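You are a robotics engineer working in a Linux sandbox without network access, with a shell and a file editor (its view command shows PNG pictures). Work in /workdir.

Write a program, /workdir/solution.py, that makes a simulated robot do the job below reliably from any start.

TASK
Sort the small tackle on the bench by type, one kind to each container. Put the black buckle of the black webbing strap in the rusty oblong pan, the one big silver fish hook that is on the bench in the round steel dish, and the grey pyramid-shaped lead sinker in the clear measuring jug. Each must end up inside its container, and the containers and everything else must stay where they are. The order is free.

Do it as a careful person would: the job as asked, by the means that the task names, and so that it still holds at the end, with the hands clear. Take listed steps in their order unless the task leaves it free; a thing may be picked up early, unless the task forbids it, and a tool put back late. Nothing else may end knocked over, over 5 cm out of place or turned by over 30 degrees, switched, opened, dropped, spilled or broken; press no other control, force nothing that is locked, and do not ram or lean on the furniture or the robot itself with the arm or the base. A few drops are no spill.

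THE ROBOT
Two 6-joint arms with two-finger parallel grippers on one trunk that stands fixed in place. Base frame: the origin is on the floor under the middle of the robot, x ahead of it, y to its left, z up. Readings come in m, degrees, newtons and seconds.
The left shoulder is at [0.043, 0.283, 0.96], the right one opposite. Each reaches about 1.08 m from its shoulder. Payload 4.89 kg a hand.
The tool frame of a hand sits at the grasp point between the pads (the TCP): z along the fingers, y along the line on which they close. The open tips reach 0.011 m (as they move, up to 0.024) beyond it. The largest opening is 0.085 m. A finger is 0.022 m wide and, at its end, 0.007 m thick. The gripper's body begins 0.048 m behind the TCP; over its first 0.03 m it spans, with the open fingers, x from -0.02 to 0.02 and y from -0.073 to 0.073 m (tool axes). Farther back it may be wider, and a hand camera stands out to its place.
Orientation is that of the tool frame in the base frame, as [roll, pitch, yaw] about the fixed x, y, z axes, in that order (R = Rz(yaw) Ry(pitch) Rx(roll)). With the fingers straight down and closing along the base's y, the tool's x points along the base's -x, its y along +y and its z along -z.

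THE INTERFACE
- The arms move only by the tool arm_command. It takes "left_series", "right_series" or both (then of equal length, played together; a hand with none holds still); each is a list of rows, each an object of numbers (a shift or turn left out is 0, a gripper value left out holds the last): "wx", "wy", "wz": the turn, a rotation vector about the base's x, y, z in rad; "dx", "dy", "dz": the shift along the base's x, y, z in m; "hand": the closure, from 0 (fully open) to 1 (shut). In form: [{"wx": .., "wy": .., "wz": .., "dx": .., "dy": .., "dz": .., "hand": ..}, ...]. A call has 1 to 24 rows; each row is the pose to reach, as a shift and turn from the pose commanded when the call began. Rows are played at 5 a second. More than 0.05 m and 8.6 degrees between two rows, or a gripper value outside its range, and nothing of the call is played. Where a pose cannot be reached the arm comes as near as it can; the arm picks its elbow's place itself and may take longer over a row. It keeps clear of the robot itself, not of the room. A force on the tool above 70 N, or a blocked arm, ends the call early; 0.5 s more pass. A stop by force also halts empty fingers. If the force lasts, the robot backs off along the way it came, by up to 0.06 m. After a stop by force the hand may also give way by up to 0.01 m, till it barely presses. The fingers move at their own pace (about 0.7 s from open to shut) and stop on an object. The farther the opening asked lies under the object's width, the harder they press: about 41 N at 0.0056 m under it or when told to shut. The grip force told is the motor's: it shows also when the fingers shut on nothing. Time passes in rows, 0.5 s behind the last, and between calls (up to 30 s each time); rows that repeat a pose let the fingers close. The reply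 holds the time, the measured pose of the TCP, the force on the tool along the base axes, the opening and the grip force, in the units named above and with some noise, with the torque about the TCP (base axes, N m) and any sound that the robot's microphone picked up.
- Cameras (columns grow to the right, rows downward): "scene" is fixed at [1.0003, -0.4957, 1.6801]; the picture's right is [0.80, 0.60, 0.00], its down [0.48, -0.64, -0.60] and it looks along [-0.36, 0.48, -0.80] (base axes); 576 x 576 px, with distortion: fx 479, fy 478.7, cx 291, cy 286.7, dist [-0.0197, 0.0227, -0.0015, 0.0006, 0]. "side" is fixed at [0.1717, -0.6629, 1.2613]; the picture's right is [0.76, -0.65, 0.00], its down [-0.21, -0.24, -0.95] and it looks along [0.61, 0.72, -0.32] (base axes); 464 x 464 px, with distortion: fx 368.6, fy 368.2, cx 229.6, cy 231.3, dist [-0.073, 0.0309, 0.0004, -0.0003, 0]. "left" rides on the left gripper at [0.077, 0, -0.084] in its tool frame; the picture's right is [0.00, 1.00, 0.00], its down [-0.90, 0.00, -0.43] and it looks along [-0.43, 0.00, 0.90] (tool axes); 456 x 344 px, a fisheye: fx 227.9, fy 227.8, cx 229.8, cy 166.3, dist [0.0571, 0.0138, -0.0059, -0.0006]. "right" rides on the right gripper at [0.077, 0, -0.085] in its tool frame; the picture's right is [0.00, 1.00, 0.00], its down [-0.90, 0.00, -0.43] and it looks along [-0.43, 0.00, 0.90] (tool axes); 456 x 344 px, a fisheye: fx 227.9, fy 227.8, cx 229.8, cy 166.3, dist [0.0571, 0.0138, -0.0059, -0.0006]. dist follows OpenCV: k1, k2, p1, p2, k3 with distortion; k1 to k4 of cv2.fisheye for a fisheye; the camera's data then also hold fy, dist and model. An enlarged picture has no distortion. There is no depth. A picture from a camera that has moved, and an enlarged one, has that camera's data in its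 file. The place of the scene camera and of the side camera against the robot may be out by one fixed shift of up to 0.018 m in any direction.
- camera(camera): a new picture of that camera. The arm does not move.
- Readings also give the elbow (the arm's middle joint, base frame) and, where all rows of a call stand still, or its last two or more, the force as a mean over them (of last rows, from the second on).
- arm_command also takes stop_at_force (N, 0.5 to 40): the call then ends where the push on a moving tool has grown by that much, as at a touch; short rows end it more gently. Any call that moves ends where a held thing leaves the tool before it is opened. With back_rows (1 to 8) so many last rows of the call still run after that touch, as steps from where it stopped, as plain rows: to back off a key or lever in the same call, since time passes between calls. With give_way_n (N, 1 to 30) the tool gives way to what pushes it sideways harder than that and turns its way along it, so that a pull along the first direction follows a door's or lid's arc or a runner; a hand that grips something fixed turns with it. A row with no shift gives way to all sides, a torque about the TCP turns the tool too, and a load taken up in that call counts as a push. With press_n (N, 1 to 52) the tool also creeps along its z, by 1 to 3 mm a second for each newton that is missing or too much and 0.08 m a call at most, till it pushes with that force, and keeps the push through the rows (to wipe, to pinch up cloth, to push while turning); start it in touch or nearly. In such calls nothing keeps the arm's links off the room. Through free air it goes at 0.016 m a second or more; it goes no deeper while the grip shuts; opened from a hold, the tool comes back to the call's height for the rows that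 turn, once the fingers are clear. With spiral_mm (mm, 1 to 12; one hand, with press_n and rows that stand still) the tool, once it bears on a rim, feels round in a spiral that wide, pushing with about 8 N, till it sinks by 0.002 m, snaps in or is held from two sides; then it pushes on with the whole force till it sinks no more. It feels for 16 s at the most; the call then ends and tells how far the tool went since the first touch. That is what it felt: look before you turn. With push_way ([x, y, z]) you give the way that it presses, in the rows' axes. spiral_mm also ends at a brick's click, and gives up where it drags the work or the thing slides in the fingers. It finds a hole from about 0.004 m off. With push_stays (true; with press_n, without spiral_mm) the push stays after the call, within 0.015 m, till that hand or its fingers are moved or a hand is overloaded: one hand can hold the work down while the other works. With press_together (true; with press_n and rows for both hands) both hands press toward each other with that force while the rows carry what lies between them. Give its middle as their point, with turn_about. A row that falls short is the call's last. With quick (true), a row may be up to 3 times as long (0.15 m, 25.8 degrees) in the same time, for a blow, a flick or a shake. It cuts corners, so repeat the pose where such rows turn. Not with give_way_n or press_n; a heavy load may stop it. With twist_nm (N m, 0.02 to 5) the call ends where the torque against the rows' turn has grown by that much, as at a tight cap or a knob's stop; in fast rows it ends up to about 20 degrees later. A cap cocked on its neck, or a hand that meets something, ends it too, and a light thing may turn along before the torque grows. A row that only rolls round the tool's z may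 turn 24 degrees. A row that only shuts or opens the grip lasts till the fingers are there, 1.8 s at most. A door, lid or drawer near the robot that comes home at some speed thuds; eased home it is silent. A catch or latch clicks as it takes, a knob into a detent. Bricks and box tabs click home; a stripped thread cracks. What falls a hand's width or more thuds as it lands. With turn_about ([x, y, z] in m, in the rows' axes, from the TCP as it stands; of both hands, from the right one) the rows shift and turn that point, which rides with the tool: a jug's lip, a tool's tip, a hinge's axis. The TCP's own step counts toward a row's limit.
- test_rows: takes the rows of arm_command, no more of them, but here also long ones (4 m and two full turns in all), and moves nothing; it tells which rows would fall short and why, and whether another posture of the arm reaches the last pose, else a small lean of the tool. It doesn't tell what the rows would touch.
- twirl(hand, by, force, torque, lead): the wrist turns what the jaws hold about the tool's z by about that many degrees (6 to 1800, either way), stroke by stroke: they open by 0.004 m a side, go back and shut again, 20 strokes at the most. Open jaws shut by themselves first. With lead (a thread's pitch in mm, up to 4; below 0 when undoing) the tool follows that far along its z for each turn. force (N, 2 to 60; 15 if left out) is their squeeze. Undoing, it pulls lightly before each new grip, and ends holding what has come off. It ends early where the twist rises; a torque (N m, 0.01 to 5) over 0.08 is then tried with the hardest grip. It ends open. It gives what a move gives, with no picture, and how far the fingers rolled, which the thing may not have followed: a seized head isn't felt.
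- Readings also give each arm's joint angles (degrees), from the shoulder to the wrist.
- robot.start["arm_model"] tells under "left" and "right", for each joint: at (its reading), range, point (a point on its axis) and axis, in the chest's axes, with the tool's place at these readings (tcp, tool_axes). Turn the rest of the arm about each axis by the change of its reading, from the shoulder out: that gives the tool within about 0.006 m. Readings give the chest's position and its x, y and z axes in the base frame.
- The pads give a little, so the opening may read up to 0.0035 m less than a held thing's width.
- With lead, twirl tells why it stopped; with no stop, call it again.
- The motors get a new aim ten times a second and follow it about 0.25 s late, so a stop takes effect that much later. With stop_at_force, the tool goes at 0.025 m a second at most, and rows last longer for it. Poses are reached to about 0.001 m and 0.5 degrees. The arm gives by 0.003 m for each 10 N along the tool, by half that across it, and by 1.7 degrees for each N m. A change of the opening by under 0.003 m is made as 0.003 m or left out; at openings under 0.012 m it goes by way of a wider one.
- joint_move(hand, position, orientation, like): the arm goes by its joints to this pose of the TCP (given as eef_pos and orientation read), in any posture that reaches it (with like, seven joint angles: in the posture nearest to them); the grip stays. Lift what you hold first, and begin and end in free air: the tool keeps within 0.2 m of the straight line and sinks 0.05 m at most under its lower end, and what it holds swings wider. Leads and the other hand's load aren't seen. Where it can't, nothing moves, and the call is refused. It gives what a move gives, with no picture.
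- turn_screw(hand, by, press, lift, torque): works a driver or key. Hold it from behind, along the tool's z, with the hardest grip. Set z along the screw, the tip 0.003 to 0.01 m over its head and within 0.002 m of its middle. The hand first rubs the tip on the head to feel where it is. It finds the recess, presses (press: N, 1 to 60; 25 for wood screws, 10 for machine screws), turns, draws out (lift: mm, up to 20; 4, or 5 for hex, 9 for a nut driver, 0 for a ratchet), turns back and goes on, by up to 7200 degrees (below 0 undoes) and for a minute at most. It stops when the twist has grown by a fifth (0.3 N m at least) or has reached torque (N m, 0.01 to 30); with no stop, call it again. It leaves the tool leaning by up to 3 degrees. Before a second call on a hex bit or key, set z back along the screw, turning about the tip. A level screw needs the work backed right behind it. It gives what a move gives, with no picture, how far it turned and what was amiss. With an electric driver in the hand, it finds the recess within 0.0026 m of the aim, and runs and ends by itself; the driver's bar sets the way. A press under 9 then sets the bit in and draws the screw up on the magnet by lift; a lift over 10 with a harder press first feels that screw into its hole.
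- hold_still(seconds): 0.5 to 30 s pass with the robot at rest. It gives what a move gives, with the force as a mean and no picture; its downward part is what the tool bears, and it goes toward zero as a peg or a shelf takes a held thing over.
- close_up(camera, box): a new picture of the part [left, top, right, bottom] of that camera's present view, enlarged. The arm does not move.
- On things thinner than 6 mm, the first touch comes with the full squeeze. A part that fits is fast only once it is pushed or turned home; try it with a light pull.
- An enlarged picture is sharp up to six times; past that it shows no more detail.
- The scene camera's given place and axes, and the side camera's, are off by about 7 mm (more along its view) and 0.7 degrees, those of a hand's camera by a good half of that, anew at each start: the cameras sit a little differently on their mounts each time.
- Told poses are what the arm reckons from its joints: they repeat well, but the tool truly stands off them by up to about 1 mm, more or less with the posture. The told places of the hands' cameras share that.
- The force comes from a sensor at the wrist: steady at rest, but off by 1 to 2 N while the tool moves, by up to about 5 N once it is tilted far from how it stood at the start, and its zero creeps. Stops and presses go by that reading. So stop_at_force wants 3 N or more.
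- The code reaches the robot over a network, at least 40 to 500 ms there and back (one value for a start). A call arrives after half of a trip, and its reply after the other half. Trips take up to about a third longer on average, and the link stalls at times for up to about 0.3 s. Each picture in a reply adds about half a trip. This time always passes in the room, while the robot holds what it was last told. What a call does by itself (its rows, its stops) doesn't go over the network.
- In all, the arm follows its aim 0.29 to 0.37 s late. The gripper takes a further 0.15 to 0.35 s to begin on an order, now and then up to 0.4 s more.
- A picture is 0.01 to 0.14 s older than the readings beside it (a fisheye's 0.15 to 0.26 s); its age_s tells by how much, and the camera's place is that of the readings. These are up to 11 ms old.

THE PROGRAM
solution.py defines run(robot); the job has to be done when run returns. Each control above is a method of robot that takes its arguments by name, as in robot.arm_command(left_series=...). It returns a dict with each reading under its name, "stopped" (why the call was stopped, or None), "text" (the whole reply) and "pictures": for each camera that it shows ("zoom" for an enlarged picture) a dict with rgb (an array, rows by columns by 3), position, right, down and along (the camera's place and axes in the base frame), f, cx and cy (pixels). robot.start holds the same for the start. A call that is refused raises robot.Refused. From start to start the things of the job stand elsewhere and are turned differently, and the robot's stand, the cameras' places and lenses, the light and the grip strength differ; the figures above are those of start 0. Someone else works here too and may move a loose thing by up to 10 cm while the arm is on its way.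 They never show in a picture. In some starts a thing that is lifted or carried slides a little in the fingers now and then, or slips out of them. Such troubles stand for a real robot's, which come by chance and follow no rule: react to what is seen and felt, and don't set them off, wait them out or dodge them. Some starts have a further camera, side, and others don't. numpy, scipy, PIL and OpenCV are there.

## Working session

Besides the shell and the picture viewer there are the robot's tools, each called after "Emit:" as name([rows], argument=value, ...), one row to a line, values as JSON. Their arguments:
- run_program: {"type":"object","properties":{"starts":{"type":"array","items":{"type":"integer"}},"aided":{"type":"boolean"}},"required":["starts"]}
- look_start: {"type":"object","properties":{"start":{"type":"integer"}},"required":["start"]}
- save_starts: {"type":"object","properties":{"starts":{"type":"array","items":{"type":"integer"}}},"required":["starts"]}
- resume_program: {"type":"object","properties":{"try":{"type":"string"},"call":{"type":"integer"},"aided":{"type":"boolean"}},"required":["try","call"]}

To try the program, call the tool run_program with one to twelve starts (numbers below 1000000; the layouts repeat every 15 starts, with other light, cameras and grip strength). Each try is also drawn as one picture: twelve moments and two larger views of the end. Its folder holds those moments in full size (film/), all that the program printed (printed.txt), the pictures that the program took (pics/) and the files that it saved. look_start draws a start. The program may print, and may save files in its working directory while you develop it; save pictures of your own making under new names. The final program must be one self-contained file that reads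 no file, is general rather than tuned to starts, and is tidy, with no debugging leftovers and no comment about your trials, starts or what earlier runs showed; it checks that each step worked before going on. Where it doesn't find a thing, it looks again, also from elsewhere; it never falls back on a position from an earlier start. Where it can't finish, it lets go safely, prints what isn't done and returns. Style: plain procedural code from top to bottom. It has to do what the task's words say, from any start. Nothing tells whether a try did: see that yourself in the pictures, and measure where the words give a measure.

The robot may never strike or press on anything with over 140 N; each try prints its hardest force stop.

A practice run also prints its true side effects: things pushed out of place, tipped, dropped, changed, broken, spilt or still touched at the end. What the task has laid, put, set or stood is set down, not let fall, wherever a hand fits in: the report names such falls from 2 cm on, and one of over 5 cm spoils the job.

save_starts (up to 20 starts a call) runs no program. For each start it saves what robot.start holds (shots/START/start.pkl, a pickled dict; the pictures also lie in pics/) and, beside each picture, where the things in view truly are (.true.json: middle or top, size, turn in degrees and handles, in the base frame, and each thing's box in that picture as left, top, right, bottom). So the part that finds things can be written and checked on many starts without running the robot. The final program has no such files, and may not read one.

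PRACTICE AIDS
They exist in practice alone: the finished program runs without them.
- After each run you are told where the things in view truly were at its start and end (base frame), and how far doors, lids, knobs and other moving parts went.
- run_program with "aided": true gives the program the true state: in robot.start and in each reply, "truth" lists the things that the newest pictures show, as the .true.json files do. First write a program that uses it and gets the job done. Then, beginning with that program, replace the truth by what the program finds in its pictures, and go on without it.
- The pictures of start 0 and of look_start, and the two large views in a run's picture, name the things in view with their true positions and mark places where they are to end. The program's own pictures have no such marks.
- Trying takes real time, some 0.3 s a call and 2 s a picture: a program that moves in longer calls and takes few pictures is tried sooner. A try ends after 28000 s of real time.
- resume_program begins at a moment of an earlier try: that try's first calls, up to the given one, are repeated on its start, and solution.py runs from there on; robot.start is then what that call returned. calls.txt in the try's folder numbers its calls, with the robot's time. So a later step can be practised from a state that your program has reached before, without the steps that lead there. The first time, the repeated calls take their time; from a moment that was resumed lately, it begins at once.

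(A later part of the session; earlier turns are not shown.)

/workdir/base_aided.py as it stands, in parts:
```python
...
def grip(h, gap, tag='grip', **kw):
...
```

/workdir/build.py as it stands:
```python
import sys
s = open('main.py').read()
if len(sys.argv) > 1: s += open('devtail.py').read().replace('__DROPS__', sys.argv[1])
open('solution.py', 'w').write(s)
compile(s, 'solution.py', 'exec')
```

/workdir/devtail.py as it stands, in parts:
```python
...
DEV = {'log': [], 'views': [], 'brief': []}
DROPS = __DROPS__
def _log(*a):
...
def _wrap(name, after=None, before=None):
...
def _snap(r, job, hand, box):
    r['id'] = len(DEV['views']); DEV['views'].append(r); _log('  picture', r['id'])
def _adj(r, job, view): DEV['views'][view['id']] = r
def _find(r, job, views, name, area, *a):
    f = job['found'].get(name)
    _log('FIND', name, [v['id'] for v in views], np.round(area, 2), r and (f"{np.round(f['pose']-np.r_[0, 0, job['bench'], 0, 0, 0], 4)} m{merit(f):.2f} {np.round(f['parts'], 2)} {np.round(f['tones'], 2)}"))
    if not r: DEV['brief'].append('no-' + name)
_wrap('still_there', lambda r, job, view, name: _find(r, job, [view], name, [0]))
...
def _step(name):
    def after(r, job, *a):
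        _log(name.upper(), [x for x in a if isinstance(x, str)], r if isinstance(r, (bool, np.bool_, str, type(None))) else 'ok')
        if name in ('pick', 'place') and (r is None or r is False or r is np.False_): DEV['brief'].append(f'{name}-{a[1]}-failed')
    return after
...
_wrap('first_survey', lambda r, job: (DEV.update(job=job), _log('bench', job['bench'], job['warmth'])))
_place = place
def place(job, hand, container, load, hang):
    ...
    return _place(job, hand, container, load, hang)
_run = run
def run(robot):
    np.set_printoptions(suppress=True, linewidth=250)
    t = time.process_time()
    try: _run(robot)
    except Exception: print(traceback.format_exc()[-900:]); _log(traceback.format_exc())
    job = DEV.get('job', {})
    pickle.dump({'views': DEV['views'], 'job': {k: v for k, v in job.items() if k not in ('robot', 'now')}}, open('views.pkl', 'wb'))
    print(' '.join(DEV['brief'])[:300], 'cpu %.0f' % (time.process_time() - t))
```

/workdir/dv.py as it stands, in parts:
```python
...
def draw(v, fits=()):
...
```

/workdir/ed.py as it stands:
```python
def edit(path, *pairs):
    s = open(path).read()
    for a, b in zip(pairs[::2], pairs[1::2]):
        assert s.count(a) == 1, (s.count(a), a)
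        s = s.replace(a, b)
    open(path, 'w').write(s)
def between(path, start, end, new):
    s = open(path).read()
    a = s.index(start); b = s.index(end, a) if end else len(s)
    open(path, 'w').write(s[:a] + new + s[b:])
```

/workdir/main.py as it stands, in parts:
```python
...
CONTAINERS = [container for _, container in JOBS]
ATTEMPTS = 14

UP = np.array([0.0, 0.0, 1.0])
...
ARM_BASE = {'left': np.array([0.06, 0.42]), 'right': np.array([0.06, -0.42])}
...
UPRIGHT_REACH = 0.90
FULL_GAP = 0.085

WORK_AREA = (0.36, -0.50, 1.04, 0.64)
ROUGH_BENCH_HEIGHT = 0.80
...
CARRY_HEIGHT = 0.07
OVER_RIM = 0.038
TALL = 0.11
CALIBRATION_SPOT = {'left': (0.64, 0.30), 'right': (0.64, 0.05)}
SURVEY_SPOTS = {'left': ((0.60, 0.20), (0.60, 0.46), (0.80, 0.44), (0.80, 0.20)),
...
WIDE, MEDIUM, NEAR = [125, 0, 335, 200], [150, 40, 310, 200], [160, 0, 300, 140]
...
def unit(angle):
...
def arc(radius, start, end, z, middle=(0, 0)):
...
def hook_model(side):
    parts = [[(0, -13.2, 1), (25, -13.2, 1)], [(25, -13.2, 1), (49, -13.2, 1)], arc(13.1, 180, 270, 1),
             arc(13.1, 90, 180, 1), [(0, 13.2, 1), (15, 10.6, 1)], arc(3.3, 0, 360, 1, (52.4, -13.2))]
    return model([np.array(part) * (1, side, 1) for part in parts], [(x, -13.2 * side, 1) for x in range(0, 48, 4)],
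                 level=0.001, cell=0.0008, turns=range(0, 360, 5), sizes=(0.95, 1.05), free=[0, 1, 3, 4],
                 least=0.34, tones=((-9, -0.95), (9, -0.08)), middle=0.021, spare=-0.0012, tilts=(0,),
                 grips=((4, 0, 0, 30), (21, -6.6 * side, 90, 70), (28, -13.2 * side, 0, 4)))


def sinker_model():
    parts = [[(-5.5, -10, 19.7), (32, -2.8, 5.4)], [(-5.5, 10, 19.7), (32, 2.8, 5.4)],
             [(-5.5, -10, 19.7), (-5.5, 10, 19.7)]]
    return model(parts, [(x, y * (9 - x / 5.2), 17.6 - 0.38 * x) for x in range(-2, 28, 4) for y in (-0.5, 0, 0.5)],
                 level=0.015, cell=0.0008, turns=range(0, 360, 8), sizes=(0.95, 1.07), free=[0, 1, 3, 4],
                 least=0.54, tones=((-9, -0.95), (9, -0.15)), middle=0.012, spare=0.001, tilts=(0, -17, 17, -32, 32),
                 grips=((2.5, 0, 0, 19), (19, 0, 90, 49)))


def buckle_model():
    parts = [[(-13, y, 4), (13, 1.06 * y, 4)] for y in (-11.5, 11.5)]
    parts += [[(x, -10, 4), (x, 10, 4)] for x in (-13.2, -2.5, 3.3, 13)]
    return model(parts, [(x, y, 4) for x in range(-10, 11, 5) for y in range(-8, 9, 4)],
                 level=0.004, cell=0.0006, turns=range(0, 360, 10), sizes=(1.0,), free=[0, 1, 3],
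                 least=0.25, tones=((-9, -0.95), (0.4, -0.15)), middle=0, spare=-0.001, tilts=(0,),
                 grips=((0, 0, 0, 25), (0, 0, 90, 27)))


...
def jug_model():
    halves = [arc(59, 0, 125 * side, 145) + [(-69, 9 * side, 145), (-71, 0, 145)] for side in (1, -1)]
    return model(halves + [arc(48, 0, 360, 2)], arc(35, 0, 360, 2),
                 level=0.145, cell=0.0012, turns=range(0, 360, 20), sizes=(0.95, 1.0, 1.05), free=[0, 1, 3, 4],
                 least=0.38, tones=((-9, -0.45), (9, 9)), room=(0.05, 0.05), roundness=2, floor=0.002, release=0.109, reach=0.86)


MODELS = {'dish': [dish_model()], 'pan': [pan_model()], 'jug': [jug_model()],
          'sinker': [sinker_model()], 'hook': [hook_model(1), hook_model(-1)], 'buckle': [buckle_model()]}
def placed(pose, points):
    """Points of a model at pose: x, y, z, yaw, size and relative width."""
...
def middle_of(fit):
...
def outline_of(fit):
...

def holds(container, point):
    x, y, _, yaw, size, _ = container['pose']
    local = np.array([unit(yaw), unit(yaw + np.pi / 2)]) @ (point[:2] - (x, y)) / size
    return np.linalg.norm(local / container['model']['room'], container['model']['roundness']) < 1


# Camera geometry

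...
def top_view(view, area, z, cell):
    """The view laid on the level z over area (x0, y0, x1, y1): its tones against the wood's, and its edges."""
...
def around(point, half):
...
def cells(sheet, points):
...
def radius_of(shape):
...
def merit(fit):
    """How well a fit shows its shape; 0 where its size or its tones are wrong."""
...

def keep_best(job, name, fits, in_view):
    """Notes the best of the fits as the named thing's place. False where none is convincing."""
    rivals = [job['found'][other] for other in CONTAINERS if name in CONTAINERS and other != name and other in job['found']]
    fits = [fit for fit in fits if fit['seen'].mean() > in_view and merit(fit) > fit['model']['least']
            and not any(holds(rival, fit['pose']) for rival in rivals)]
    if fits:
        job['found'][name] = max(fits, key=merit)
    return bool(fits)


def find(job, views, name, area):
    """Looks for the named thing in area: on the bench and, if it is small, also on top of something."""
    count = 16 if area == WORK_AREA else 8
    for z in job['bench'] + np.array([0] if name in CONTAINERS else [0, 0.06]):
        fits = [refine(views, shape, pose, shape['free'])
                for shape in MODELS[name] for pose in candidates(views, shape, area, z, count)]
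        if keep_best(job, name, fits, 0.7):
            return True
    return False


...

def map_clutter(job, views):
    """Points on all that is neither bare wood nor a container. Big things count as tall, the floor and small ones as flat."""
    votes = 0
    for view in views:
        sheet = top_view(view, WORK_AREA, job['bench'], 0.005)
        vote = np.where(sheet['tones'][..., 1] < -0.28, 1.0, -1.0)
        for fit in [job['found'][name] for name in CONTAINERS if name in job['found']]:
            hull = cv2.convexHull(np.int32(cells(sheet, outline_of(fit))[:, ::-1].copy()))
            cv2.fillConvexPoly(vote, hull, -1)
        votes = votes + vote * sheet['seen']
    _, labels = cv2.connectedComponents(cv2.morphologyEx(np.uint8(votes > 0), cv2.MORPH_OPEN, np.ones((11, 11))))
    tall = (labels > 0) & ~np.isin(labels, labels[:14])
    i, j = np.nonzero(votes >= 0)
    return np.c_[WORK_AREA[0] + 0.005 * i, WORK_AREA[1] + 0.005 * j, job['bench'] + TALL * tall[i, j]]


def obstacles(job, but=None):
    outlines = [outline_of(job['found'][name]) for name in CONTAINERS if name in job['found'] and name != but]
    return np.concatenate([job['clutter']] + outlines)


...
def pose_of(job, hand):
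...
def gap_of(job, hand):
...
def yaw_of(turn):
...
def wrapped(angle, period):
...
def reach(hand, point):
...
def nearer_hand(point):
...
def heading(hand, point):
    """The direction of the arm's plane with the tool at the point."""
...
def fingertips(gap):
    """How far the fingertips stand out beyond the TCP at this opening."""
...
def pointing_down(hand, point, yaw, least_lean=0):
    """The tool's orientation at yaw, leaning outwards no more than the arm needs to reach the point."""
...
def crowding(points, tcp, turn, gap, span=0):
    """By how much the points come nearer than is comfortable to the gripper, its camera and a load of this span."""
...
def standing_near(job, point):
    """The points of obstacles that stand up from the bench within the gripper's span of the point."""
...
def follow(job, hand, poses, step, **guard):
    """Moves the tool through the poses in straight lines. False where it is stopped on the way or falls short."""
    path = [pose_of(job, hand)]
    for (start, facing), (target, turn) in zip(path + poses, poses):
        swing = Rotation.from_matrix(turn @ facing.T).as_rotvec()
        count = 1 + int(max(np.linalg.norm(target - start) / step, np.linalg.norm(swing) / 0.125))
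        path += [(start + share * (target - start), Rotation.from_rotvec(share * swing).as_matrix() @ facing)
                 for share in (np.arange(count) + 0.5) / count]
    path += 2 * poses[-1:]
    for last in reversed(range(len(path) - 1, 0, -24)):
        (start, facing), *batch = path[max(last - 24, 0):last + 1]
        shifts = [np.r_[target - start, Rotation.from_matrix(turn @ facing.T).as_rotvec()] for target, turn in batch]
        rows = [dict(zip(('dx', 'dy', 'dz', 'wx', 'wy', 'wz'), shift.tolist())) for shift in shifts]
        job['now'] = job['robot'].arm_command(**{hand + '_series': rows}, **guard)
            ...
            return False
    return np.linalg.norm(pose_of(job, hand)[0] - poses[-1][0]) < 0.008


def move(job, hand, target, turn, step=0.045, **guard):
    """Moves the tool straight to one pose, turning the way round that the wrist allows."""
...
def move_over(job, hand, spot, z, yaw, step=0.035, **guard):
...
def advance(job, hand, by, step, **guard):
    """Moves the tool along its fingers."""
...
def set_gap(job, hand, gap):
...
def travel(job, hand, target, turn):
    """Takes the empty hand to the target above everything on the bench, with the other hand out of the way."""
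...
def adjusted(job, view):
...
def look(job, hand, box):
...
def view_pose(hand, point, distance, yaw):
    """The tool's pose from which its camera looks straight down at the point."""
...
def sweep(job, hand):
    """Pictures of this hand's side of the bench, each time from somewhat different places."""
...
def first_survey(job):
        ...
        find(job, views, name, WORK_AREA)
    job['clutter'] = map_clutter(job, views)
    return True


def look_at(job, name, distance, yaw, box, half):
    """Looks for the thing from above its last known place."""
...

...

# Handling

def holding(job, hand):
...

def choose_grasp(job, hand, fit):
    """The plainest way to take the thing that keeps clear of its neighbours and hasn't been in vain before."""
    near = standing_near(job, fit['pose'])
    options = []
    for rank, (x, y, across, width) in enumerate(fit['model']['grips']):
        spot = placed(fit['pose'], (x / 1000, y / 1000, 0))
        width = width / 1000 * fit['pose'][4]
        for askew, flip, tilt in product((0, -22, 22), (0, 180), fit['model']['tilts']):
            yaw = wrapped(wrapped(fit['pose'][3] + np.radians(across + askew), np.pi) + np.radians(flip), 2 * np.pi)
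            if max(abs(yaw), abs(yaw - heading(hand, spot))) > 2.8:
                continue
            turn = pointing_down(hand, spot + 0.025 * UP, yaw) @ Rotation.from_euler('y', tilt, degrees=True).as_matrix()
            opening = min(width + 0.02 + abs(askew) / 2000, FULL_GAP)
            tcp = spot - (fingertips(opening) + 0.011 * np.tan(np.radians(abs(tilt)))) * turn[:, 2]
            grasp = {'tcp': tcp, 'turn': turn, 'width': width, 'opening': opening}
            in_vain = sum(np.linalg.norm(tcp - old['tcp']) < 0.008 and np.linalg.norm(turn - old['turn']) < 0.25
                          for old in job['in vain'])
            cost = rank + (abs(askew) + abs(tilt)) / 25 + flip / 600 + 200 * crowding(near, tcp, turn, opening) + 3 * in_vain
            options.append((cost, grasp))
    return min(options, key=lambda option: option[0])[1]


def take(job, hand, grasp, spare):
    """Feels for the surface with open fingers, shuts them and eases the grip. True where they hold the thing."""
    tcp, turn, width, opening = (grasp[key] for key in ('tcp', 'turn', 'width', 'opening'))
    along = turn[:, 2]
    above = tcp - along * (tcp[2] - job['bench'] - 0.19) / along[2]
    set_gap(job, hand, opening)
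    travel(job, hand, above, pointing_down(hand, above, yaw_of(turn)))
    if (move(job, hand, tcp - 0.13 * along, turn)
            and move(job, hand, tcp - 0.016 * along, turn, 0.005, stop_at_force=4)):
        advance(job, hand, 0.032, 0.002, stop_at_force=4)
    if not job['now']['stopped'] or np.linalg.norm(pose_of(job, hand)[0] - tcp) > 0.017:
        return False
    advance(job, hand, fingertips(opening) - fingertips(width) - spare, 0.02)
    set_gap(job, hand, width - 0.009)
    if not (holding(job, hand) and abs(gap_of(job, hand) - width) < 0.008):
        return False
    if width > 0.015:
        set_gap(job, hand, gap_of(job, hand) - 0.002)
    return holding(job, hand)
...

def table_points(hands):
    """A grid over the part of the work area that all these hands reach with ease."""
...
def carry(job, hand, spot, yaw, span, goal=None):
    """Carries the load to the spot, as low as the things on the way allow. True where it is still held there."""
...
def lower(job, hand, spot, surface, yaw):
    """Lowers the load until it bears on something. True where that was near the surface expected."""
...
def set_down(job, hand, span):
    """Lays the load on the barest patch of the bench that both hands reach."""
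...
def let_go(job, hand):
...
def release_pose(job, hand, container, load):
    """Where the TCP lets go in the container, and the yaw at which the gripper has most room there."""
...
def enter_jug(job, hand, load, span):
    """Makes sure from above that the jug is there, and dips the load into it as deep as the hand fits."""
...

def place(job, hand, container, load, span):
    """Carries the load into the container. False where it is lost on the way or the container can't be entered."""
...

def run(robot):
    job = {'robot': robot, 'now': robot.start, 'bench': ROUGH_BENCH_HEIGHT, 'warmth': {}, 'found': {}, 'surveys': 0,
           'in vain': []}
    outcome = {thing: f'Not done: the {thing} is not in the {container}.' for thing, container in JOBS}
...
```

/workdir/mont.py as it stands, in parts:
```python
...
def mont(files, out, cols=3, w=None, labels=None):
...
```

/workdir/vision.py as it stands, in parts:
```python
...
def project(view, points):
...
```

```bash
cd /workdir && cat > e4.py <<'E'
from ed import *
edit('main.py',
 "least=0.34, tones=((-9, -0.95), (9, -0.08)), middle=0.021, spare=-0.0012,", "least=0.45, tones=((-9, -0.95), (9, -0.08)), middle=0.021, slack=0.008, spare=-0.0012,",
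 "middle=0.012, spare=0.001,", "middle=0.012, slack=0.008, spare=0.001,",
 "middle=0, spare=-0.001,", "middle=0, slack=0.008, spare=-0.001,",
 "ATTEMPTS = 14\n", "LUMP_AREAS = {'sinker': (0.00025, 0.0011), 'buckle': (0.0006, 0.006)}\nATTEMPTS = 14\n")
between('main.py', 'def keep_best(', 'def find(', '''def convincing(job, name, fit):
    """Whether a fit is good and in a likely place. Steel in the steel dish shows less well than on wood."""
    spot = middle_of(fit)[:2]
    within = [other for other in CONTAINERS if other != name and lies_in(job, spot, other)]
    least = fit['model']['least'] * (0.75 if name == 'hook' and 'dish' in within else 1)
    return (merit(fit) > least and (spot > WORK_AREA[:2]).all() and (spot < WORK_AREA[2:]).all()
            and not (name in CONTAINERS and within))


def keep_best(job, name, fits, in_view):
    """Notes the best of the fits as the named thing's place. False where none is convincing."""
    fits = [fit for fit in fits if fit['seen'].mean() > in_view and convincing(job, name, fit)]
    if fits:
        job['found'][name] = max(fits, key=merit)
    return bool(fits)


''')
edit('main.py', "if keep_best(job, name, fits, 0.7):", "if keep_best(job, name, fits, 0.7 if name in CONTAINERS else 0.95):")
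between('main.py', 'def holds(', '# Camera geometry', '''def lies_in(job, point, container):
    if container not in job['found']:
        return False
    shape, (x, y, _, yaw, size, _) = (job['found'][container][key] for key in ('model', 'pose'))
    local = np.array([unit(yaw), unit(yaw + np.pi / 2)]) @ (point[:2] - (x, y)) / size
    return np.linalg.norm(local / shape['room'], shape['roundness']) < 1


''')
between('main.py', 'def map_clutter(', 'def obstacles(', '''def off_wood(job, sheet):
    """Where a top view shows neither bare wood nor a container."""
    mask = np.uint8(sheet['tones'][..., 1] < -0.28)
    for fit in [job['found'][name] for name in CONTAINERS if name in job['found']]:
        hull = cv2.convexHull(np.int32(np.rint(cells(sheet, outline_of(fit))[:, ::-1])).copy())
        cv2.fillConvexPoly(mask, hull, 0)
    return mask


def map_clutter(job, views):
    """Notes points on all that is neither bare wood nor a container, and which of them aren't on the tackle.

    Big things count as tall, the floor and small ones as flat.
    """
    sheets = [top_view(view, WORK_AREA, job['bench'], 0.005) for view in views]
    votes = sum((2.0 * off_wood(job, sheet) - 1) * sheet['seen'] for sheet in sheets)
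    _, labels = cv2.connectedComponents(cv2.morphologyEx(np.uint8(votes > 0), cv2.MORPH_OPEN, np.ones((11, 11))))
    tall = (labels > 0) & ~np.isin(labels, labels[:14])
    points = np.c_[WORK_AREA[:2] + 0.005 * np.argwhere(votes >= 0), job['bench'] + TALL * tall[votes >= 0]]
    patches = cv2.connectedComponents(np.uint8(votes >= 0))[1][votes >= 0]
    tackle = [patches[np.linalg.norm(points - job['found'][thing]['pose'][:3], axis=1).argmin()]
              for thing in LUMP_AREAS if thing in job['found']]
    job['clutter'], job['others'] = points, points[~np.isin(patches, tackle), :2]


def lump_fit(job, points, thickness):
    """A fit for a lump of no known shape, to be gripped across any of its thickest places."""
    middle, grips = points[thickness.argmax()], []
    while thickness.any() and len(grips) < 8:
        spot = points[thickness.argmax()]
        near = np.linalg.norm(points - spot, axis=1) < 0.028
        x, y = np.linalg.eigh(np.cov(points[near].T))[1][:, 1]
        grips.append((*(1000 * (spot - middle)), np.degrees(np.arctan2(y, x)), 20))
        thickness = thickness * ~near
    grips.append((0, 0, grips[0][2] + 90, 20))
    shape = {'grips': grips, 'tilts': (0, -17, 17, -32, 32), 'middle': 0, 'slack': 0.03, 'spare': -0.0012}
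    return {'model': shape, 'pose': np.r_[middle, job['bench'], 0, 1, 1], 'lump': True}


def find_lump(job, view, name):
    """Looks for the sinker or the strap as a grey lump where there was bare wood, for when it has fallen askew."""
    if name not in LUMP_AREAS:
        return False
    sheet = top_view(view, WORK_AREA, job['bench'] + 0.005, 0.002)
    mask = cv2.morphologyEx(off_wood(job, sheet) | np.uint8(sheet['seen'] < 1), cv2.MORPH_OPEN, np.ones((5, 5)))
    count, labels = cv2.connectedComponents(mask)
    thickness = cv2.distanceTransform(mask, cv2.DIST_L2, 5)
    least, most = LUMP_AREAS[name]
    for lump in sorted((labels == label for label in range(1, count)), key=np.sum, reverse=True):
        points = sheet['corner'] + 0.002 * np.argwhere(lump)
        known = job['others'] if name == 'buckle' else np.r_[job['others'], job['strap']]
        if least < lump.sum() * 0.002 ** 2 < most and np.median(cKDTree(known).query(points)[0]) > 0.006:
            job['found'][name] = lump_fit(job, points, thickness[lump])
            return True
    return False


''')
edit('main.py', """        known = job['others'] if name == 'buckle' else np.r_[job['others'], job['strap']]
        if least < lump.sum() * 0.002 ** 2 < most and np.median(cKDTree(known).query(points)[0]) > 0.006:
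""", """        if least < lump.sum() * 0.002 ** 2 < most and np.median(cKDTree(job['others']).query(points)[0]) > 0.006:
""", "    job['clutter'] = map_clutter(job, views)\n", "    map_clutter(job, views)\n",
"""    return np.linalg.norm(pose_of(job, hand)[0] - poses[-1][0]) < 0.008
""", """    short = pose_of(job, hand)[0] - poses[-1][0]
    if np.linalg.norm(short) < 0.006:
        return True
    if np.linalg.norm(job['now'][hand + '_ft_force']) > 8:
        job['now'] = job['robot'].arm_command(**{hand + '_series': 2 * [dict(zip(ROW, short.tolist()))]})
    return False
""", "dict(zip(('dx', 'dy', 'dz', 'wx', 'wy', 'wz'), shift.tolist()))", "dict(zip(ROW, shift.tolist()))",
"FULL_GAP = 0.085\n", "FULL_GAP = 0.085\nROW = ('dx', 'dy', 'dz', 'wx', 'wy', 'wz')\n")
between('main.py', 'def look_at(', '# Handling', '''def look_at(job, spot, distance, yaw, box):
    """A view of the spot on the bench from above."""
    point = np.r_[np.clip(spot[:2], WORK_AREA[:2], WORK_AREA[2:]), job['bench']]
    hand = nearer_hand(point)
    travel(job, hand, *view_pose(hand, point, distance, yaw))
    return look(job, hand, box)


def look_again(job, name, lumps=True):
    """Looks for the thing where it was last, then round about from several sides."""
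    if name not in job['found']:
        return False
    spot, views = middle_of(job['found'][name])[:2], []
    if name not in CONTAINERS and find(job, [look_at(job, spot, 0.29, 0, NEAR)], name, around(spot, 0.05)):
        return True
    for aside, yaw in ((0, 0), (0.1 * unit(1.3), 0.8), (0.1 * unit(3.1), 0), (0.1 * unit(-1.3), -0.8)):
        views.append(look_at(job, spot + aside / (3 if name in CONTAINERS else 1), 0.42, yaw, WIDE))
        if find(job, views[-1:], name, around(spot, 0.14)):
            return True
    return lumps and any(find_lump(job, view, name) for view in views)


def locate(job, name):
    """Looks for the thing near its last place, then all over the bench. True where it has been seen from above."""
    if look_again(job, name):
        return True
    views = [adjusted(job, view) for hand in ARM_BASE for view in sweep(job, hand)]
    job['surveys'] += 1
    known = dict(job['found'])
    if (find(job, views, name, WORK_AREA) or any(find_lump(job, view, name) for view in views)) and look_again(job, name):
        return True
    job['found'] = known
    return False


''')
between('main.py', 'def choose_grasp(', 'def table_points(', '''def choose_grasp(job, hand, fit):
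    """The plainest way to take the thing that keeps clear of its neighbours and hasn't been in vain before."""
    shape, near = fit['model'], standing_near(job, fit['pose'])
    best, least = None, np.inf
    for (rank, (x, y, across, width)), askew, flip, tilt, aside in product(
            enumerate(shape['grips']), (0, -20, 20), (0, 180), shape['tilts'], (0, -0.006, 0.006)):
        cost = rank + (abs(askew) + abs(tilt)) / 25 + flip / 600 + 100 * abs(aside)
        spot, width = placed(fit['pose'], (x / 1000, y / 1000, 0)), width / 1000 * fit['pose'][4]
        yaw = wrapped(wrapped(fit['pose'][3] + np.radians(across + askew), np.pi) + np.radians(flip), 2 * np.pi)
        if cost >= least or max(abs(yaw), abs(yaw - heading(hand, spot))) > 2.8:
            continue
        turn = pointing_down(hand, spot + 0.025 * UP, yaw) @ Rotation.from_euler('y', tilt, degrees=True).as_matrix()
        opening = min(width + shape['slack'] + 0.012 + abs(askew) / 2000, FULL_GAP)
        tcp = spot + turn @ (aside, 0, -fingertips(opening) - 0.011 * np.tan(np.radians(abs(tilt))))
        in_vain = sum(np.linalg.norm(tcp - old['tcp']) < 0.008 and np.linalg.norm(turn - old['turn']) < 0.25
                      for old in job['in vain'])
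        cost += 300 * crowding(near, tcp, turn, opening) + 3 * in_vain
        if cost < least:
            best, least = {'tcp': tcp, 'turn': turn, 'width': width, 'opening': opening}, cost
    return best


def take(job, hand, grasp, shape):
    """Feels for the surface with open fingers, shuts them and eases the grip. True where they hold the thing."""
    tcp, turn, width, opening = (grasp[key] for key in ('tcp', 'turn', 'width', 'opening'))
    along = turn[:, 2]
    above = tcp - along * (tcp[2] - job['bench'] - 0.19) / along[2]
    set_gap(job, hand, opening)
    if (travel(job, hand, above, pointing_down(hand, above, yaw_of(turn))) and move(job, hand, tcp - 0.13 * along, turn)
            and move(job, hand, tcp - 0.016 * along, turn, 0.005, stop_at_force=4)):
        advance(job, hand, 0.032, 0.002, stop_at_force=4)
    if not job['now']['stopped'] or np.linalg.norm(pose_of(job, hand)[0] - tcp) > 0.017:
        return False
    advance(job, hand, fingertips(opening) - fingertips(width) - shape['spare'], 0.02)
    set_gap(job, hand, width - shape['slack'] - 0.001)
    if not (holding(job, hand) and abs(gap_of(job, hand) - width) < shape['slack']):
        return False
    if gap_of(job, hand) > 0.015:
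        set_gap(job, hand, gap_of(job, hand) - shape['slack'] / 4)
    return holding(job, hand)


def pick(job, hand, thing):
    """Looks at the thing once more and grips it. Gives where the load's middle is in the tool's frame, or None."""
    fit = job['found'][thing]
    if 'lump' in fit:
        seen = look_again(job, thing)
    else:
        travel(job, hand, *view_pose(hand, middle_of(fit), 0.28, wrapped(fit['pose'][3], np.pi)))
        seen = find(job, [look(job, hand, NEAR)], thing, around(middle_of(fit), 0.04))
    if not seen:
        return None
    fit = job['found'][thing]
    grasp = choose_grasp(job, hand, fit)
    if not take(job, hand, grasp, fit['model']):
        job['in vain'].append(grasp)
        set_gap(job, hand, grasp['opening'] - 0.01)
        return None
    tcp, turn = pose_of(job, hand)
    return np.zeros(3) if 'lump' in fit else (middle_of(fit) - tcp) @ turn


''')
between('main.py', 'def place(', 'def run(', '''def place(job, hand, thing, container, load, span):
    """Carries the load into the container. False where it is lost on the way or the container can't be entered."""
    if container == 'jug':
        return enter_jug(job, hand, load, span)
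    tcp, yaw = release_pose(job, hand, container, load)
    if 'lump' in job['found'][thing]:
        # The buckle may hang anywhere below the grip, so the whole strap is lifted over the rim.
        there = (carry(job, hand, tcp + STRAP_LIFT * UP, yaw, span, container)
                 and move_over(job, hand, tcp, job['bench'] + 0.1, yaw, 0.02))
    else:
        there = carry(job, hand, tcp, yaw, span, container)
    return there and lower(job, hand, tcp, job['bench'] + job['found'][container]['model']['floor'], yaw)


def transfer(job, thing, container):
    """Takes the thing into its container, or to where the other hand can take over."""
    goal, spot = job['found'][container], middle_of(job['found'][thing])
    hand = min(ARM_BASE, key=lambda hand: max(reach(hand, goal['pose']), reach(hand, spot) + 0.04)
               + max(reach(hand, spot), UPRIGHT_REACH) * 100)
    load = pick(job, hand, thing)
    if load is not None:
        span = radius_of(MODELS[thing][0])
        in_reach = hand == nearer_hand(goal['pose']) or reach(hand, goal['pose']) < goal['model']['reach']
        job['put in'][thing] = in_reach and place(job, hand, thing, container, load, span)
        if not job['put in'][thing] and holding(job, hand):
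            set_down(job, hand, span)
        fit, (tcp, turn) = job['found'][thing], pose_of(job, hand)
        fit['pose'][:2] += (tcp + turn @ load - middle_of(fit))[:2]
    let_go(job, hand)


def is_in(job, thing, container):
    return thing in job['found'] and lies_in(job, middle_of(job['found'][thing]), container)


def put_away(job, thing, container):
    """Brings the thing into its container, and says how that ended."""
    misses = retakes = 0
    for _ in range(ATTEMPTS):
        if not locate(job, container) and not locate(job, container):
            return f'Not done: the {container} for the {thing} is not found.'
        put_in = job['put in'].get(thing) and is_in(job, thing, container)
        seen = look_again(job, thing, lumps=False) if put_in else locate(job, thing)
        if is_in(job, thing, container):
            if not seen:
                return f'The {thing} left the hand in the {container}, but is not made out there.'
            # A buckle that got away at the pan's rim has left its strap outside, and is drawn further in.
            if put_in or container != 'pan' or retakes == 3:
                return f'The {thing} lies in the {container}.'
            retakes += 1
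        if seen:
            transfer(job, thing, container)
        else:
            misses += 1
            if misses == 2:
                return f'Not done: the {thing} is not found.'
    return f'Not done: the {thing} could not be brought into the {container}.'


''')
edit('main.py', "           'in vain': []}", "           'in vain': [], 'put in': {}}")
between('devtail.py', '_place = place', '_run = run', '''_wrap('find_lump', lambda r, job, view, name: r and (_log('LUMP', name, view['id'], np.round(job['found'][name]['pose'][:2], 3), np.round(job['found'][name]['model']['grips'])[:, :3].tolist()), DEV['brief'].append('lump')))
class _Proxy:
    def __init__(s, robot): s.r = robot; s.start = robot.start; s.Refused = robot.Refused; s.close_up = s._close
    def _close(s, **k):
        r = s.r.close_up(**k); DEV['truth'] = r.get('truth'); return r
    def arm_command(s, **k):
        key = [x for x in k if x.endswith('_series')][0]
        if DEV.get('drop') and len(k[key]) > 7:
            (lo, hi), thing, gap = DEV.pop('drop'); rows = k[key]
            n = len(rows) - int(np.random.default_rng(len(DEV['log']) + int(gap * 1e5)).integers(lo, hi + 1))
            n = max(n, 1)
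            rows = rows[:n + 4]; rows[n]['hand'] = 1 - (gap + 0.008) / FULL_GAP
            r = s.r.arm_command(**{key: rows}); _log('DROPPED', thing, n, len(k[key])); DEV['brief'].append('DROP-' + thing)
            return dict(r, stopped='dropped')
        return s.r.arm_command(**k)
def _before_place(job, hand, thing, *a):
    if DROPS.get(thing): DEV['drop'] = (DROPS[thing].pop(0), thing, gap_of(job, hand))
_wrap('place', lambda *a: DEV.pop('drop', None), _before_place)
''')
edit('devtail.py', "try: _run(robot)", "try: _run(_Proxy(robot))", "r['id'] = len(DEV['views']);", "r['truth'] = DEV.get('truth'); r['id'] = len(DEV['views']);",
 "    if not r: DEV['brief'].append('no-' + name)", "    if not r: DEV['brief'].append('no-' + name[0])",
 "    print(' '.join(DEV['brief'])[:300],", "    from itertools import groupby\n    print(' '.join(k + (f'*{n}' if n > 1 else '') for k, n in ((k, len(list(g))) for k, g in groupby(DEV['brief'])))[:500],",
 "if name in ('pick', 'place') and", "if name in ('pick',) and", "DEV['brief'].append(f'{name}-{a[1]}-failed')", "DEV['brief'].append('miss')")
E
python e4.py && grep -n "holds(" main.py; python build.py "{'buckle':[(9,16),(9,16),(9,16),(7,10),(6,9),(5,8)]}" && python - <<'E'
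from dv import *
import time
for r in ('011_start28','011_start29','011_start30','011_start31','009_start22','009_start23','009_start24','009_start25','009_start26','009_start27'):
    V, job = load(r)
    S = [V[i] for i in (3,4,5,6,10,11,12,13)]
    j = dict(job, found={k: job['found'][k] for k in CONTAINERS})
    for n in ('sinker','buckle'): find(j, S, n, WORK_AREA)
    map_clutter(j, S); true = {n: j['found'][n]['pose'][:2] for n in ('sinker','buckle')}
    out = []
    for n in true:
        for v in S:
            if find_lump(j, v, n): out.append((n[0], v['id'], int(1000*np.linalg.norm(j['found'][n]['pose'][:2]-true[n]))))
    print(r, out)
E
```

```text
011_start28 [('s', 3, 5), ('s', 10, 6), ('b', 3, 39), ('b', 10, 40)]
011_start29 [('s', 3, 3), ('s', 6, 601), ('s', 10, 234), ('b', 6, 613), ('b', 12, 382), ('b', 13, 616)]
011_start30 [('s', 3, 3), ('s', 10, 1), ('b', 3, 0), ('b', 10, 224)]
011_start31 [('s', 3, 7), ('s', 10, 3), ('b', 3, 39), ('b', 4, 42), ('b', 6, 2)]
009_start22 [('s', 3, 2), ('b', 3, 207), ('b', 11, 1)]
009_start23 [('s', 4, 8), ('s', 6, 4), ('b', 3, 41)]
009_start24 [('s', 3, 2), ('s', 10, 593), ('s', 13, 492), ('b', 3, 326), ('b', 10, 40), ('b', 13, 172)]
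009_start25 [('s', 3, 5), ('s', 4, 1), ('b', 12, 516)]
009_start26 [('b', 3, 32), ('b', 10, 34)]
009_start27 [('s', 3, 1), ('b', 3, 40), ('b', 10, 2)]
```

```bash
cd /workdir && cat > t_l.py <<'E'
from dv import *
ims, lab = [], []
for r in ('011_start28','011_start29','011_start30','011_start31','009_start22','009_start23','009_start24','009_start25','009_start26','009_start27','009_start29','008_start21'):
    V, job = load(r)
    S = [V[i] for i in (3,4,5,6,10,11,12,13)]
    j = dict(job, found={k: job['found'][k] for k in CONTAINERS})
    for n in ('sinker','buckle'): find(j, S, n, WORK_AREA)
    map_clutter(j, S); true = {n: j['found'][n]['pose'][:2] for n in ('sinker','buckle')}; keep = dict(j['found'])
    out = []
    for n in true:
        for v in S:
            if find_lump(j, v, n):
                p = j['found'][n]['pose'][:3]; d = np.linalg.norm(p[:2]-true[n]); out.append((n[0], v['id'], int(1000*d)))
                if d > 0.1:
                    im = v['rgb'].copy(); cv2.circle(im, tuple(int(x) for x in project(v, p)), 14, (0,255,0), 2); ims.append(im); lab.append(f'{r} {n} {v["id"]}')
                j['found'] = dict(keep)
    print(r, out)
if ims: mont(ims[:12], 'tmp/a.png', 6, 220, lab[:12])
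E
python t_l.py > /dev/null
```

```text
(no output)
```

View /workdir/tmp/a.png

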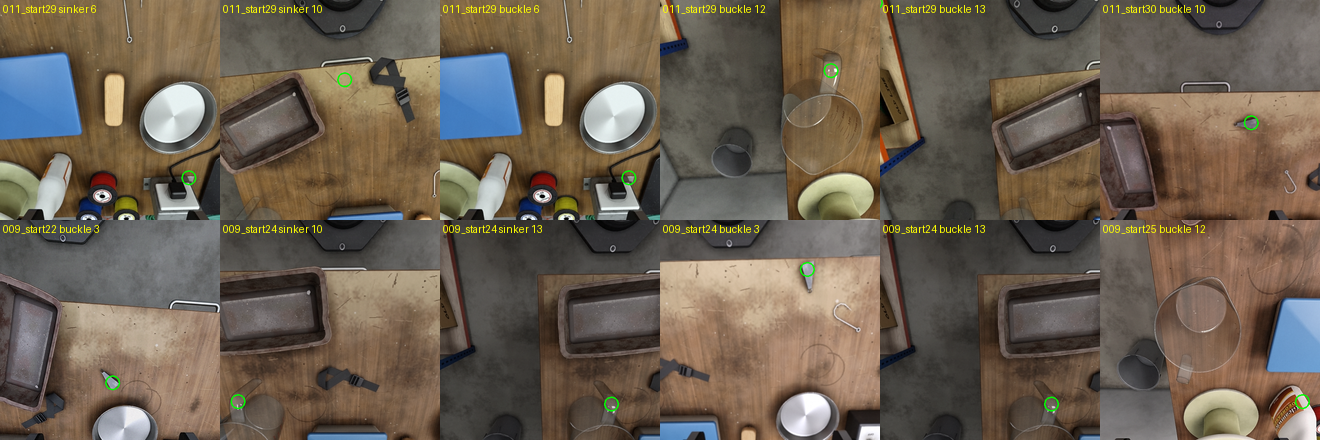

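```bash
cd /workdir && cat > e5.py <<'E'
from ed import *
edit('main.py',
 "    halves = [arc(59, 0, 125 * side, 145) + [(-69, 9 * side, 145), (-71, 0, 145)] for side in (1, -1)]\n",
 """    halves = [[(98, 12 * side, 131)] + arc(59, 12 * side, 125 * side, 145) + [(-69, 9 * side, 145), (-71, 0, 145)]
              for side in (1, -1)]
""")
between('main.py', 'def off_wood(', 'def lump_fit(', '''def off_wood(job, views, cell):
    """For each cell of the work area, how many views show wood there, how many something else, how many a container."""
    counts = 0
    for view in views:
        sheet = top_view(view, WORK_AREA, job['bench'] + 0.004, cell)
        kind = np.uint8(sheet['tones'][..., 1] < -0.28)
        for fit in [job['found'][name] for name in CONTAINERS if name in job['found']]:
            hull = cv2.convexHull(np.int32(np.rint(cells(sheet, outline_of(fit))[:, ::-1])).copy())
            cv2.fillConvexPoly(kind, hull, 2)
        counts = counts + (kind == np.arange(3)[:, None, None]) * sheet['seen']
    return counts


def map_clutter(job, views):
    """Notes points on all that is neither bare wood nor a container, and which of them aren't on the tackle.

    Big things count as tall, the floor and small ones as flat.
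    """
    wood, other, hidden = off_wood(job, views, 0.005)
    votes = other - wood - hidden
    _, labels = cv2.connectedComponents(cv2.morphologyEx(np.uint8(votes > 0), cv2.MORPH_OPEN, np.ones((11, 11))))
    tall = (labels > 0) & ~np.isin(labels, labels[:14])
    points = np.c_[WORK_AREA[:2] + 0.005 * np.argwhere(votes >= 0), job['bench'] + TALL * tall[votes >= 0]]
    patches = cv2.connectedComponents(np.uint8(votes >= 0))[1][votes >= 0]
    tackle = [patches[np.linalg.norm(points - job['found'][thing]['pose'][:3], axis=1).argmin()]
              for thing in LUMP_AREAS if thing in job['found']]
    job['clutter'], job['others'] = points, points[~np.isin(patches, tackle), :2]


''')
between('main.py', 'def find_lump(', 'def obstacles(', '''def find_lump(job, views, name):
    """Looks for the sinker or the strap as a grey lump where there was bare wood, for when it has fallen askew."""
    least, most = LUMP_AREAS.get(name, (0, 0))
    wood, other, hidden = off_wood(job, views, 0.002)
    unknown = np.pad((wood + other + hidden)[3:-3, 3:-3] == 0, 3, constant_values=True)
    mask = cv2.morphologyEx(np.uint8((other > wood) | unknown), cv2.MORPH_OPEN, np.ones((5, 5)))
    count, labels = cv2.connectedComponents(mask)
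    thickness = cv2.distanceTransform(mask, cv2.DIST_L2, 5)
    for lump in sorted((labels == label for label in range(1, count)), key=np.sum, reverse=True):
        points = WORK_AREA[:2] + 0.002 * np.argwhere(lump)
        if (least < lump.sum() * 0.002 ** 2 < most and not unknown[lump].any()
                and np.median(cKDTree(job['others']).query(points)[0]) > 0.006):
            job['found'][name] = lump_fit(job, points, thickness[lump])
            return True
    return False


''')
edit('main.py', "lumps and any(find_lump(job, view, name) for view in views)", "lumps and find_lump(job, views, name)",
 "or any(find_lump(job, view, name) for view in views))", "or find_lump(job, views, name))",
 "OVER_RIM = 0.038\n", "OVER_RIM = 0.038\nSTRAP_LIFT = 0.29\n")
edit('devtail.py', "lambda r, job, view, name: r and (_log('LUMP', name, view['id'],", "lambda r, job, views, name: r and (_log('LUMP', name, [v['id'] for v in views],")
E
python e5.py; cat > t_l.py <<'E'
from dv import *
ims, lab = [], []
for r in ('011_start28','011_start29','011_start30','011_start31','009_start22','009_start23','009_start24','009_start25','009_start26','009_start27','009_start29','008_start21'):
    V, job = load(r)
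    S = [V[i] for i in (3,4,5,6,10,11,12,13)]
    j = dict(job, found={k: job['found'][k] for k in CONTAINERS})
    o = job['found']['jug']['pose']
    a = find(j, S, 'jug', WORK_AREA); f0 = j['found']['jug']
    b = find(j, [V[14]], 'jug', around(o, 0.14)); f = j['found']['jug']
    im = draw(V[12], [f]); c = project(V[12], f['pose'][:3]+0.11*UP).astype(int); c = np.clip(c, 150, np.array(im.shape[1::-1])-150); ims.append(im[c[1]-150:c[1]+150, c[0]-150:c[0]+150]); lab.append(r)
    for n in ('sinker','buckle'): find(j, S, n, WORK_AREA)
    map_clutter(j, S); true = {n: j['found'][n]['pose'][:2] for n in ('sinker','buckle')}
    print(r, a, b, np.round([merit(f0), merit(f), f0['seen'].mean(), f0['pose'][3], f['pose'][3]], 2), [(n, find_lump(j, S, n) and int(1000*np.linalg.norm(j['found'][n]['pose'][:2]-true[n]))) for n in true])
mont(ims[:8], 'tmp/a.png', 4, 300, lab[:8])
E
python t_l.py
```

```text
011_start28 True True [0.48 0.64 0.93 3.18 3.18] [('sinker', False), ('buckle', 2)]
011_start29 True True [0.52 0.75 1.   3.14 3.13] [('sinker', 3), ('buckle', False)]
011_start30 True True [0.61 0.52 0.92 6.08 3.69] [('sinker', 1), ('buckle', 40)]
011_start31 True True [0.46 0.55 0.89 2.   1.99] [('sinker', 5), ('buckle', 2)]
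009_start22 True True [0.58 0.74 1.   0.09 0.1 ] [('sinker', False), ('buckle', 3)]
009_start23 True True [0.48 0.69 1.   1.7  1.69] [('sinker', 4), ('buckle', 41)]
009_start24 True True [0.6  0.73 0.92 3.06 3.07] [('sinker', 0), ('buckle', 40)]
009_start25 True True [0.67 0.75 1.   5.93 5.94] [('sinker', 3), ('buckle', False)]
009_start26 True True [0.54 0.61 1.   2.88 2.78] [('sinker', False), ('buckle', 32)]
009_start27 True True [0.5  0.66 1.   2.   1.99] [('sinker', 1), ('buckle', 40)]
009_start29 True True [0.53 0.75 1.   3.14 3.13] [('sinker', 3), ('buckle', 120)]
008_start21 True True [0.69 0.74 1.   2.72 2.72] [('sinker', False), ('buckle', 41)]
```

View /workdir/tmp/a.png

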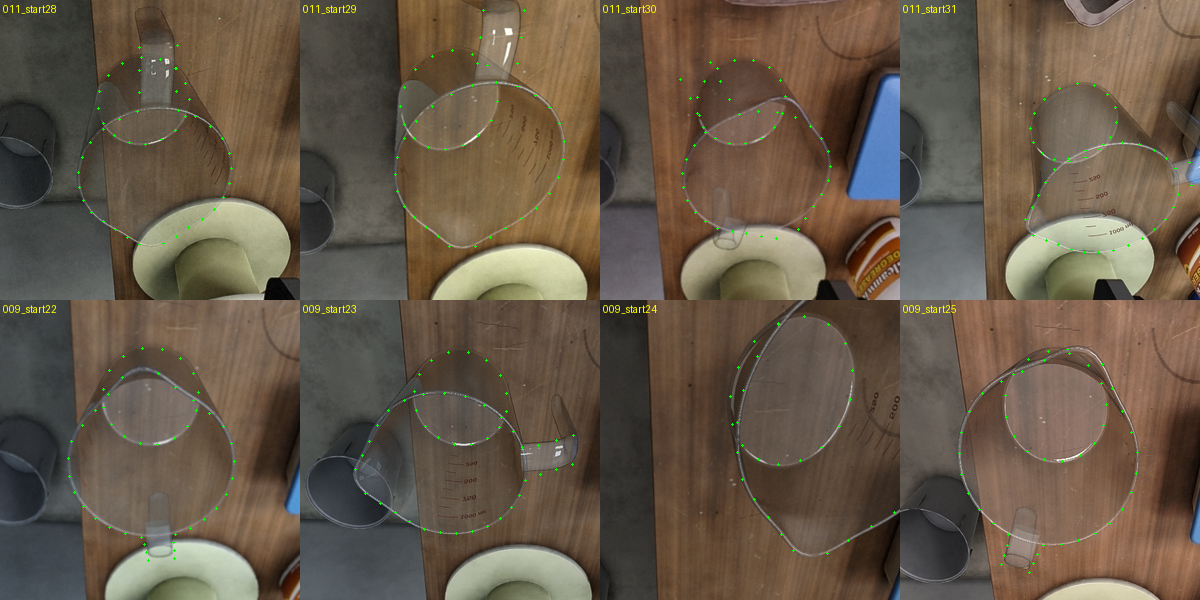

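```bash
cd /workdir && python - <<'E'
from ed import *
edit('main.py', "[(98, 12 * side, 131)] + arc(59, 12 * side,", "[(96, 9 * side, 131)] + arc(59, 9 * side,", "turns=range(0, 360, 20), sizes=(0.95, 1.0, 1.05)", "turns=range(0, 360, 6), sizes=(0.95, 1.0, 1.05)")
E
cat > t_k.py <<'E'
from dv import *
ims, lab = [], []
for r, n in (('011_start28','sinker'),('011_start29','buckle'),('009_start22','sinker'),('009_start25','buckle'),('009_start26','sinker'),('008_start21','sinker')):
    V, job = load(r)
    S = [V[i] for i in (3,4,5,6,10,11,12,13)]
    j = dict(job, found={k: job['found'][k] for k in CONTAINERS})
    find(j, S, n, WORK_AREA); f = j['found'][n]
    w, o, h = off_wood(j, S, 0.002)
    im = np.uint8(np.dstack([(o > w) * 255, 255*o/np.maximum(o+w,1), (h > 0) * 120])).copy()
    cv2.circle(im, tuple(int(x) for x in ((f['pose'][:2]-WORK_AREA[:2])/0.002)[::-1]), 20, (0,255,0), 1)
    ims.append(im); lab.append(f"{r} {n} {f['tones']} {job['warmth']['left']:.2f}")
mont(ims, 'tmp/a.png', 3, 400, lab)
E
python t_k.py
```

```text
(no output)
```

View /workdir/tmp/a.png

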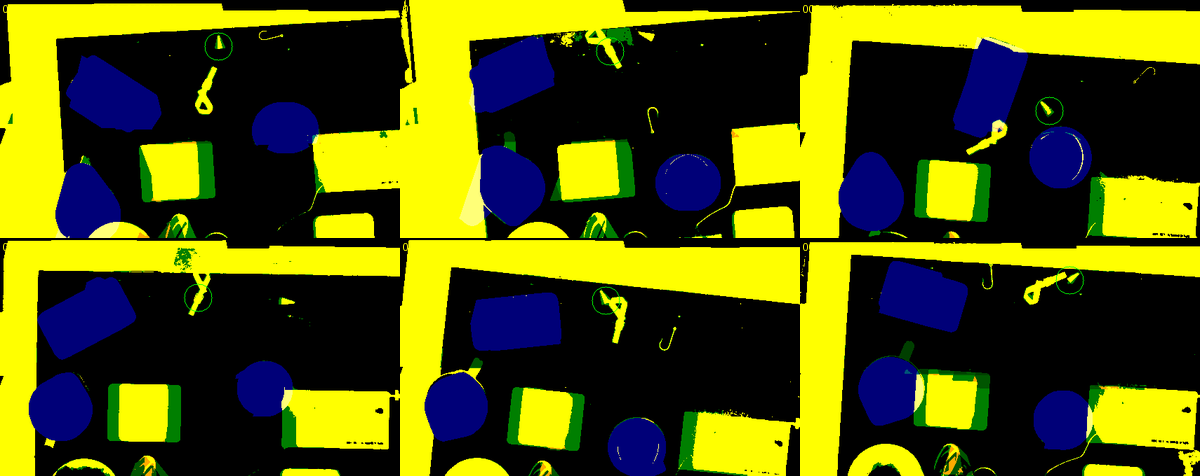

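```bash
cd /workdir && cat > e6.py <<'E'
from ed import *
between('main.py', 'def map_clutter(', 'def lump_fit(', '''def map_clutter(job, views):
    """Notes points on all that is neither bare wood nor a container, and which of them are no part of the tackle.

    Big things count as tall, the floor and small things as flat.
    """
    wood, other, hidden = off_wood(job, views, 0.005)
    votes = other - wood - hidden
    _, big = cv2.connectedComponents(cv2.morphologyEx(np.uint8(votes > 0), cv2.MORPH_OPEN, np.ones((11, 11))))
    tall = (big > 0) & ~np.isin(big, big[:14])
    points = np.c_[WORK_AREA[:2] + 0.005 * np.argwhere(votes >= 0), job['bench'] + TALL * tall[votes >= 0]]
    apart = [np.linalg.norm(points - job['found'][thing]['pose'][:3], axis=1) > 0.15
             for thing in LUMP_AREAS if thing in job['found']]
    job['clutter'], job['others'] = points, points[(big[votes >= 0] > 0) | np.all(apart, axis=0)]


''')
between('main.py', 'def find_lump(', 'def obstacles(', '''def find_lump(job, views, name):
    """Looks for the sinker or the strap as a grey lump where there was bare wood, for when it has fallen askew."""
    least, most = LUMP_AREAS.get(name, (0, 0))
    wood, other, hidden = off_wood(job, views, 0.002)
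    grid = WORK_AREA[:2] + 0.002 * np.dstack(np.indices(wood.shape))
    distance, nearest = cKDTree(job['others'][:, :2]).query(grid, distance_upper_bound=0.007)
    tall = np.r_[job['others'][:, 2] > job['bench'], False][nearest]
    doubtful = tall | np.pad((wood + other + hidden)[3:-3, 3:-3] == 0, 3, constant_values=True)
    mask = ((other > wood) | doubtful) & (np.isinf(distance) | tall)
    mask = cv2.morphologyEx(np.uint8(mask), cv2.MORPH_OPEN, np.ones((5, 5)))
    count, labels = cv2.connectedComponents(mask)
    for lump in sorted((labels == label for label in range(1, count)), key=np.sum, reverse=True):
        if least < lump.sum() * 0.002 ** 2 < most and not doubtful[lump].any():
            job['found'][name] = lump_fit(job, grid[lump], cv2.distanceTransform(mask, cv2.DIST_L2, 5)[lump])
            return True
    return False


''')
edit('main.py', "job['bench'] + 0.004, cell)", "job['bench'] + 0.007, cell)", "'sinker': (0.00025, 0.0011)", "'sinker': (0.00015, 0.0011)")
E
python e6.py; python t_l.py; python build.py "{'buckle':[(9,16),(9,16),(9,16),(7,10),(6,9),(5,8)]}"
```

```text
011_start28 True True [0.47 0.64 0.94 3.19 3.18] [('sinker', 6), ('buckle', 0)]
011_start29 True True [0.53 0.76 1.   3.14 3.12] [('sinker', 3), ('buckle', 39)]
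011_start30 True True [0.6  0.72 0.93 6.05 6.08] [('sinker', 3), ('buckle', 0)]
011_start31 True True [0.46 0.58 0.89 2.   1.99] [('sinker', 5), ('buckle', 3)]
009_start22 True True [0.58 0.75 1.   0.1  0.1 ] [('sinker', 14), ('buckle', 70)]
009_start23 True True [0.48 0.71 1.   1.7  1.69] [('sinker', 2), ('buckle', 42)]
009_start24 True True [0.61 0.76 0.9  3.05 3.06] [('sinker', 1), ('buckle', 1)]
009_start25 True True [0.66 0.74 1.   5.92 5.94] [('sinker', 5), ('buckle', 39)]
009_start26 True True [0.66 0.78 1.   2.63 2.63] [('sinker', False), ('buckle', 34)]
009_start27 True True [0.51 0.68 1.   2.   2.  ] [('sinker', 1), ('buckle', 2)]
009_start29 True True [0.53 0.76 1.   3.15 3.13] [('sinker', 3), ('buckle', 39)]
008_start21 True True [0.69 0.76 1.   2.73 2.72] [('sinker', 12), ('buckle', 41)]
```

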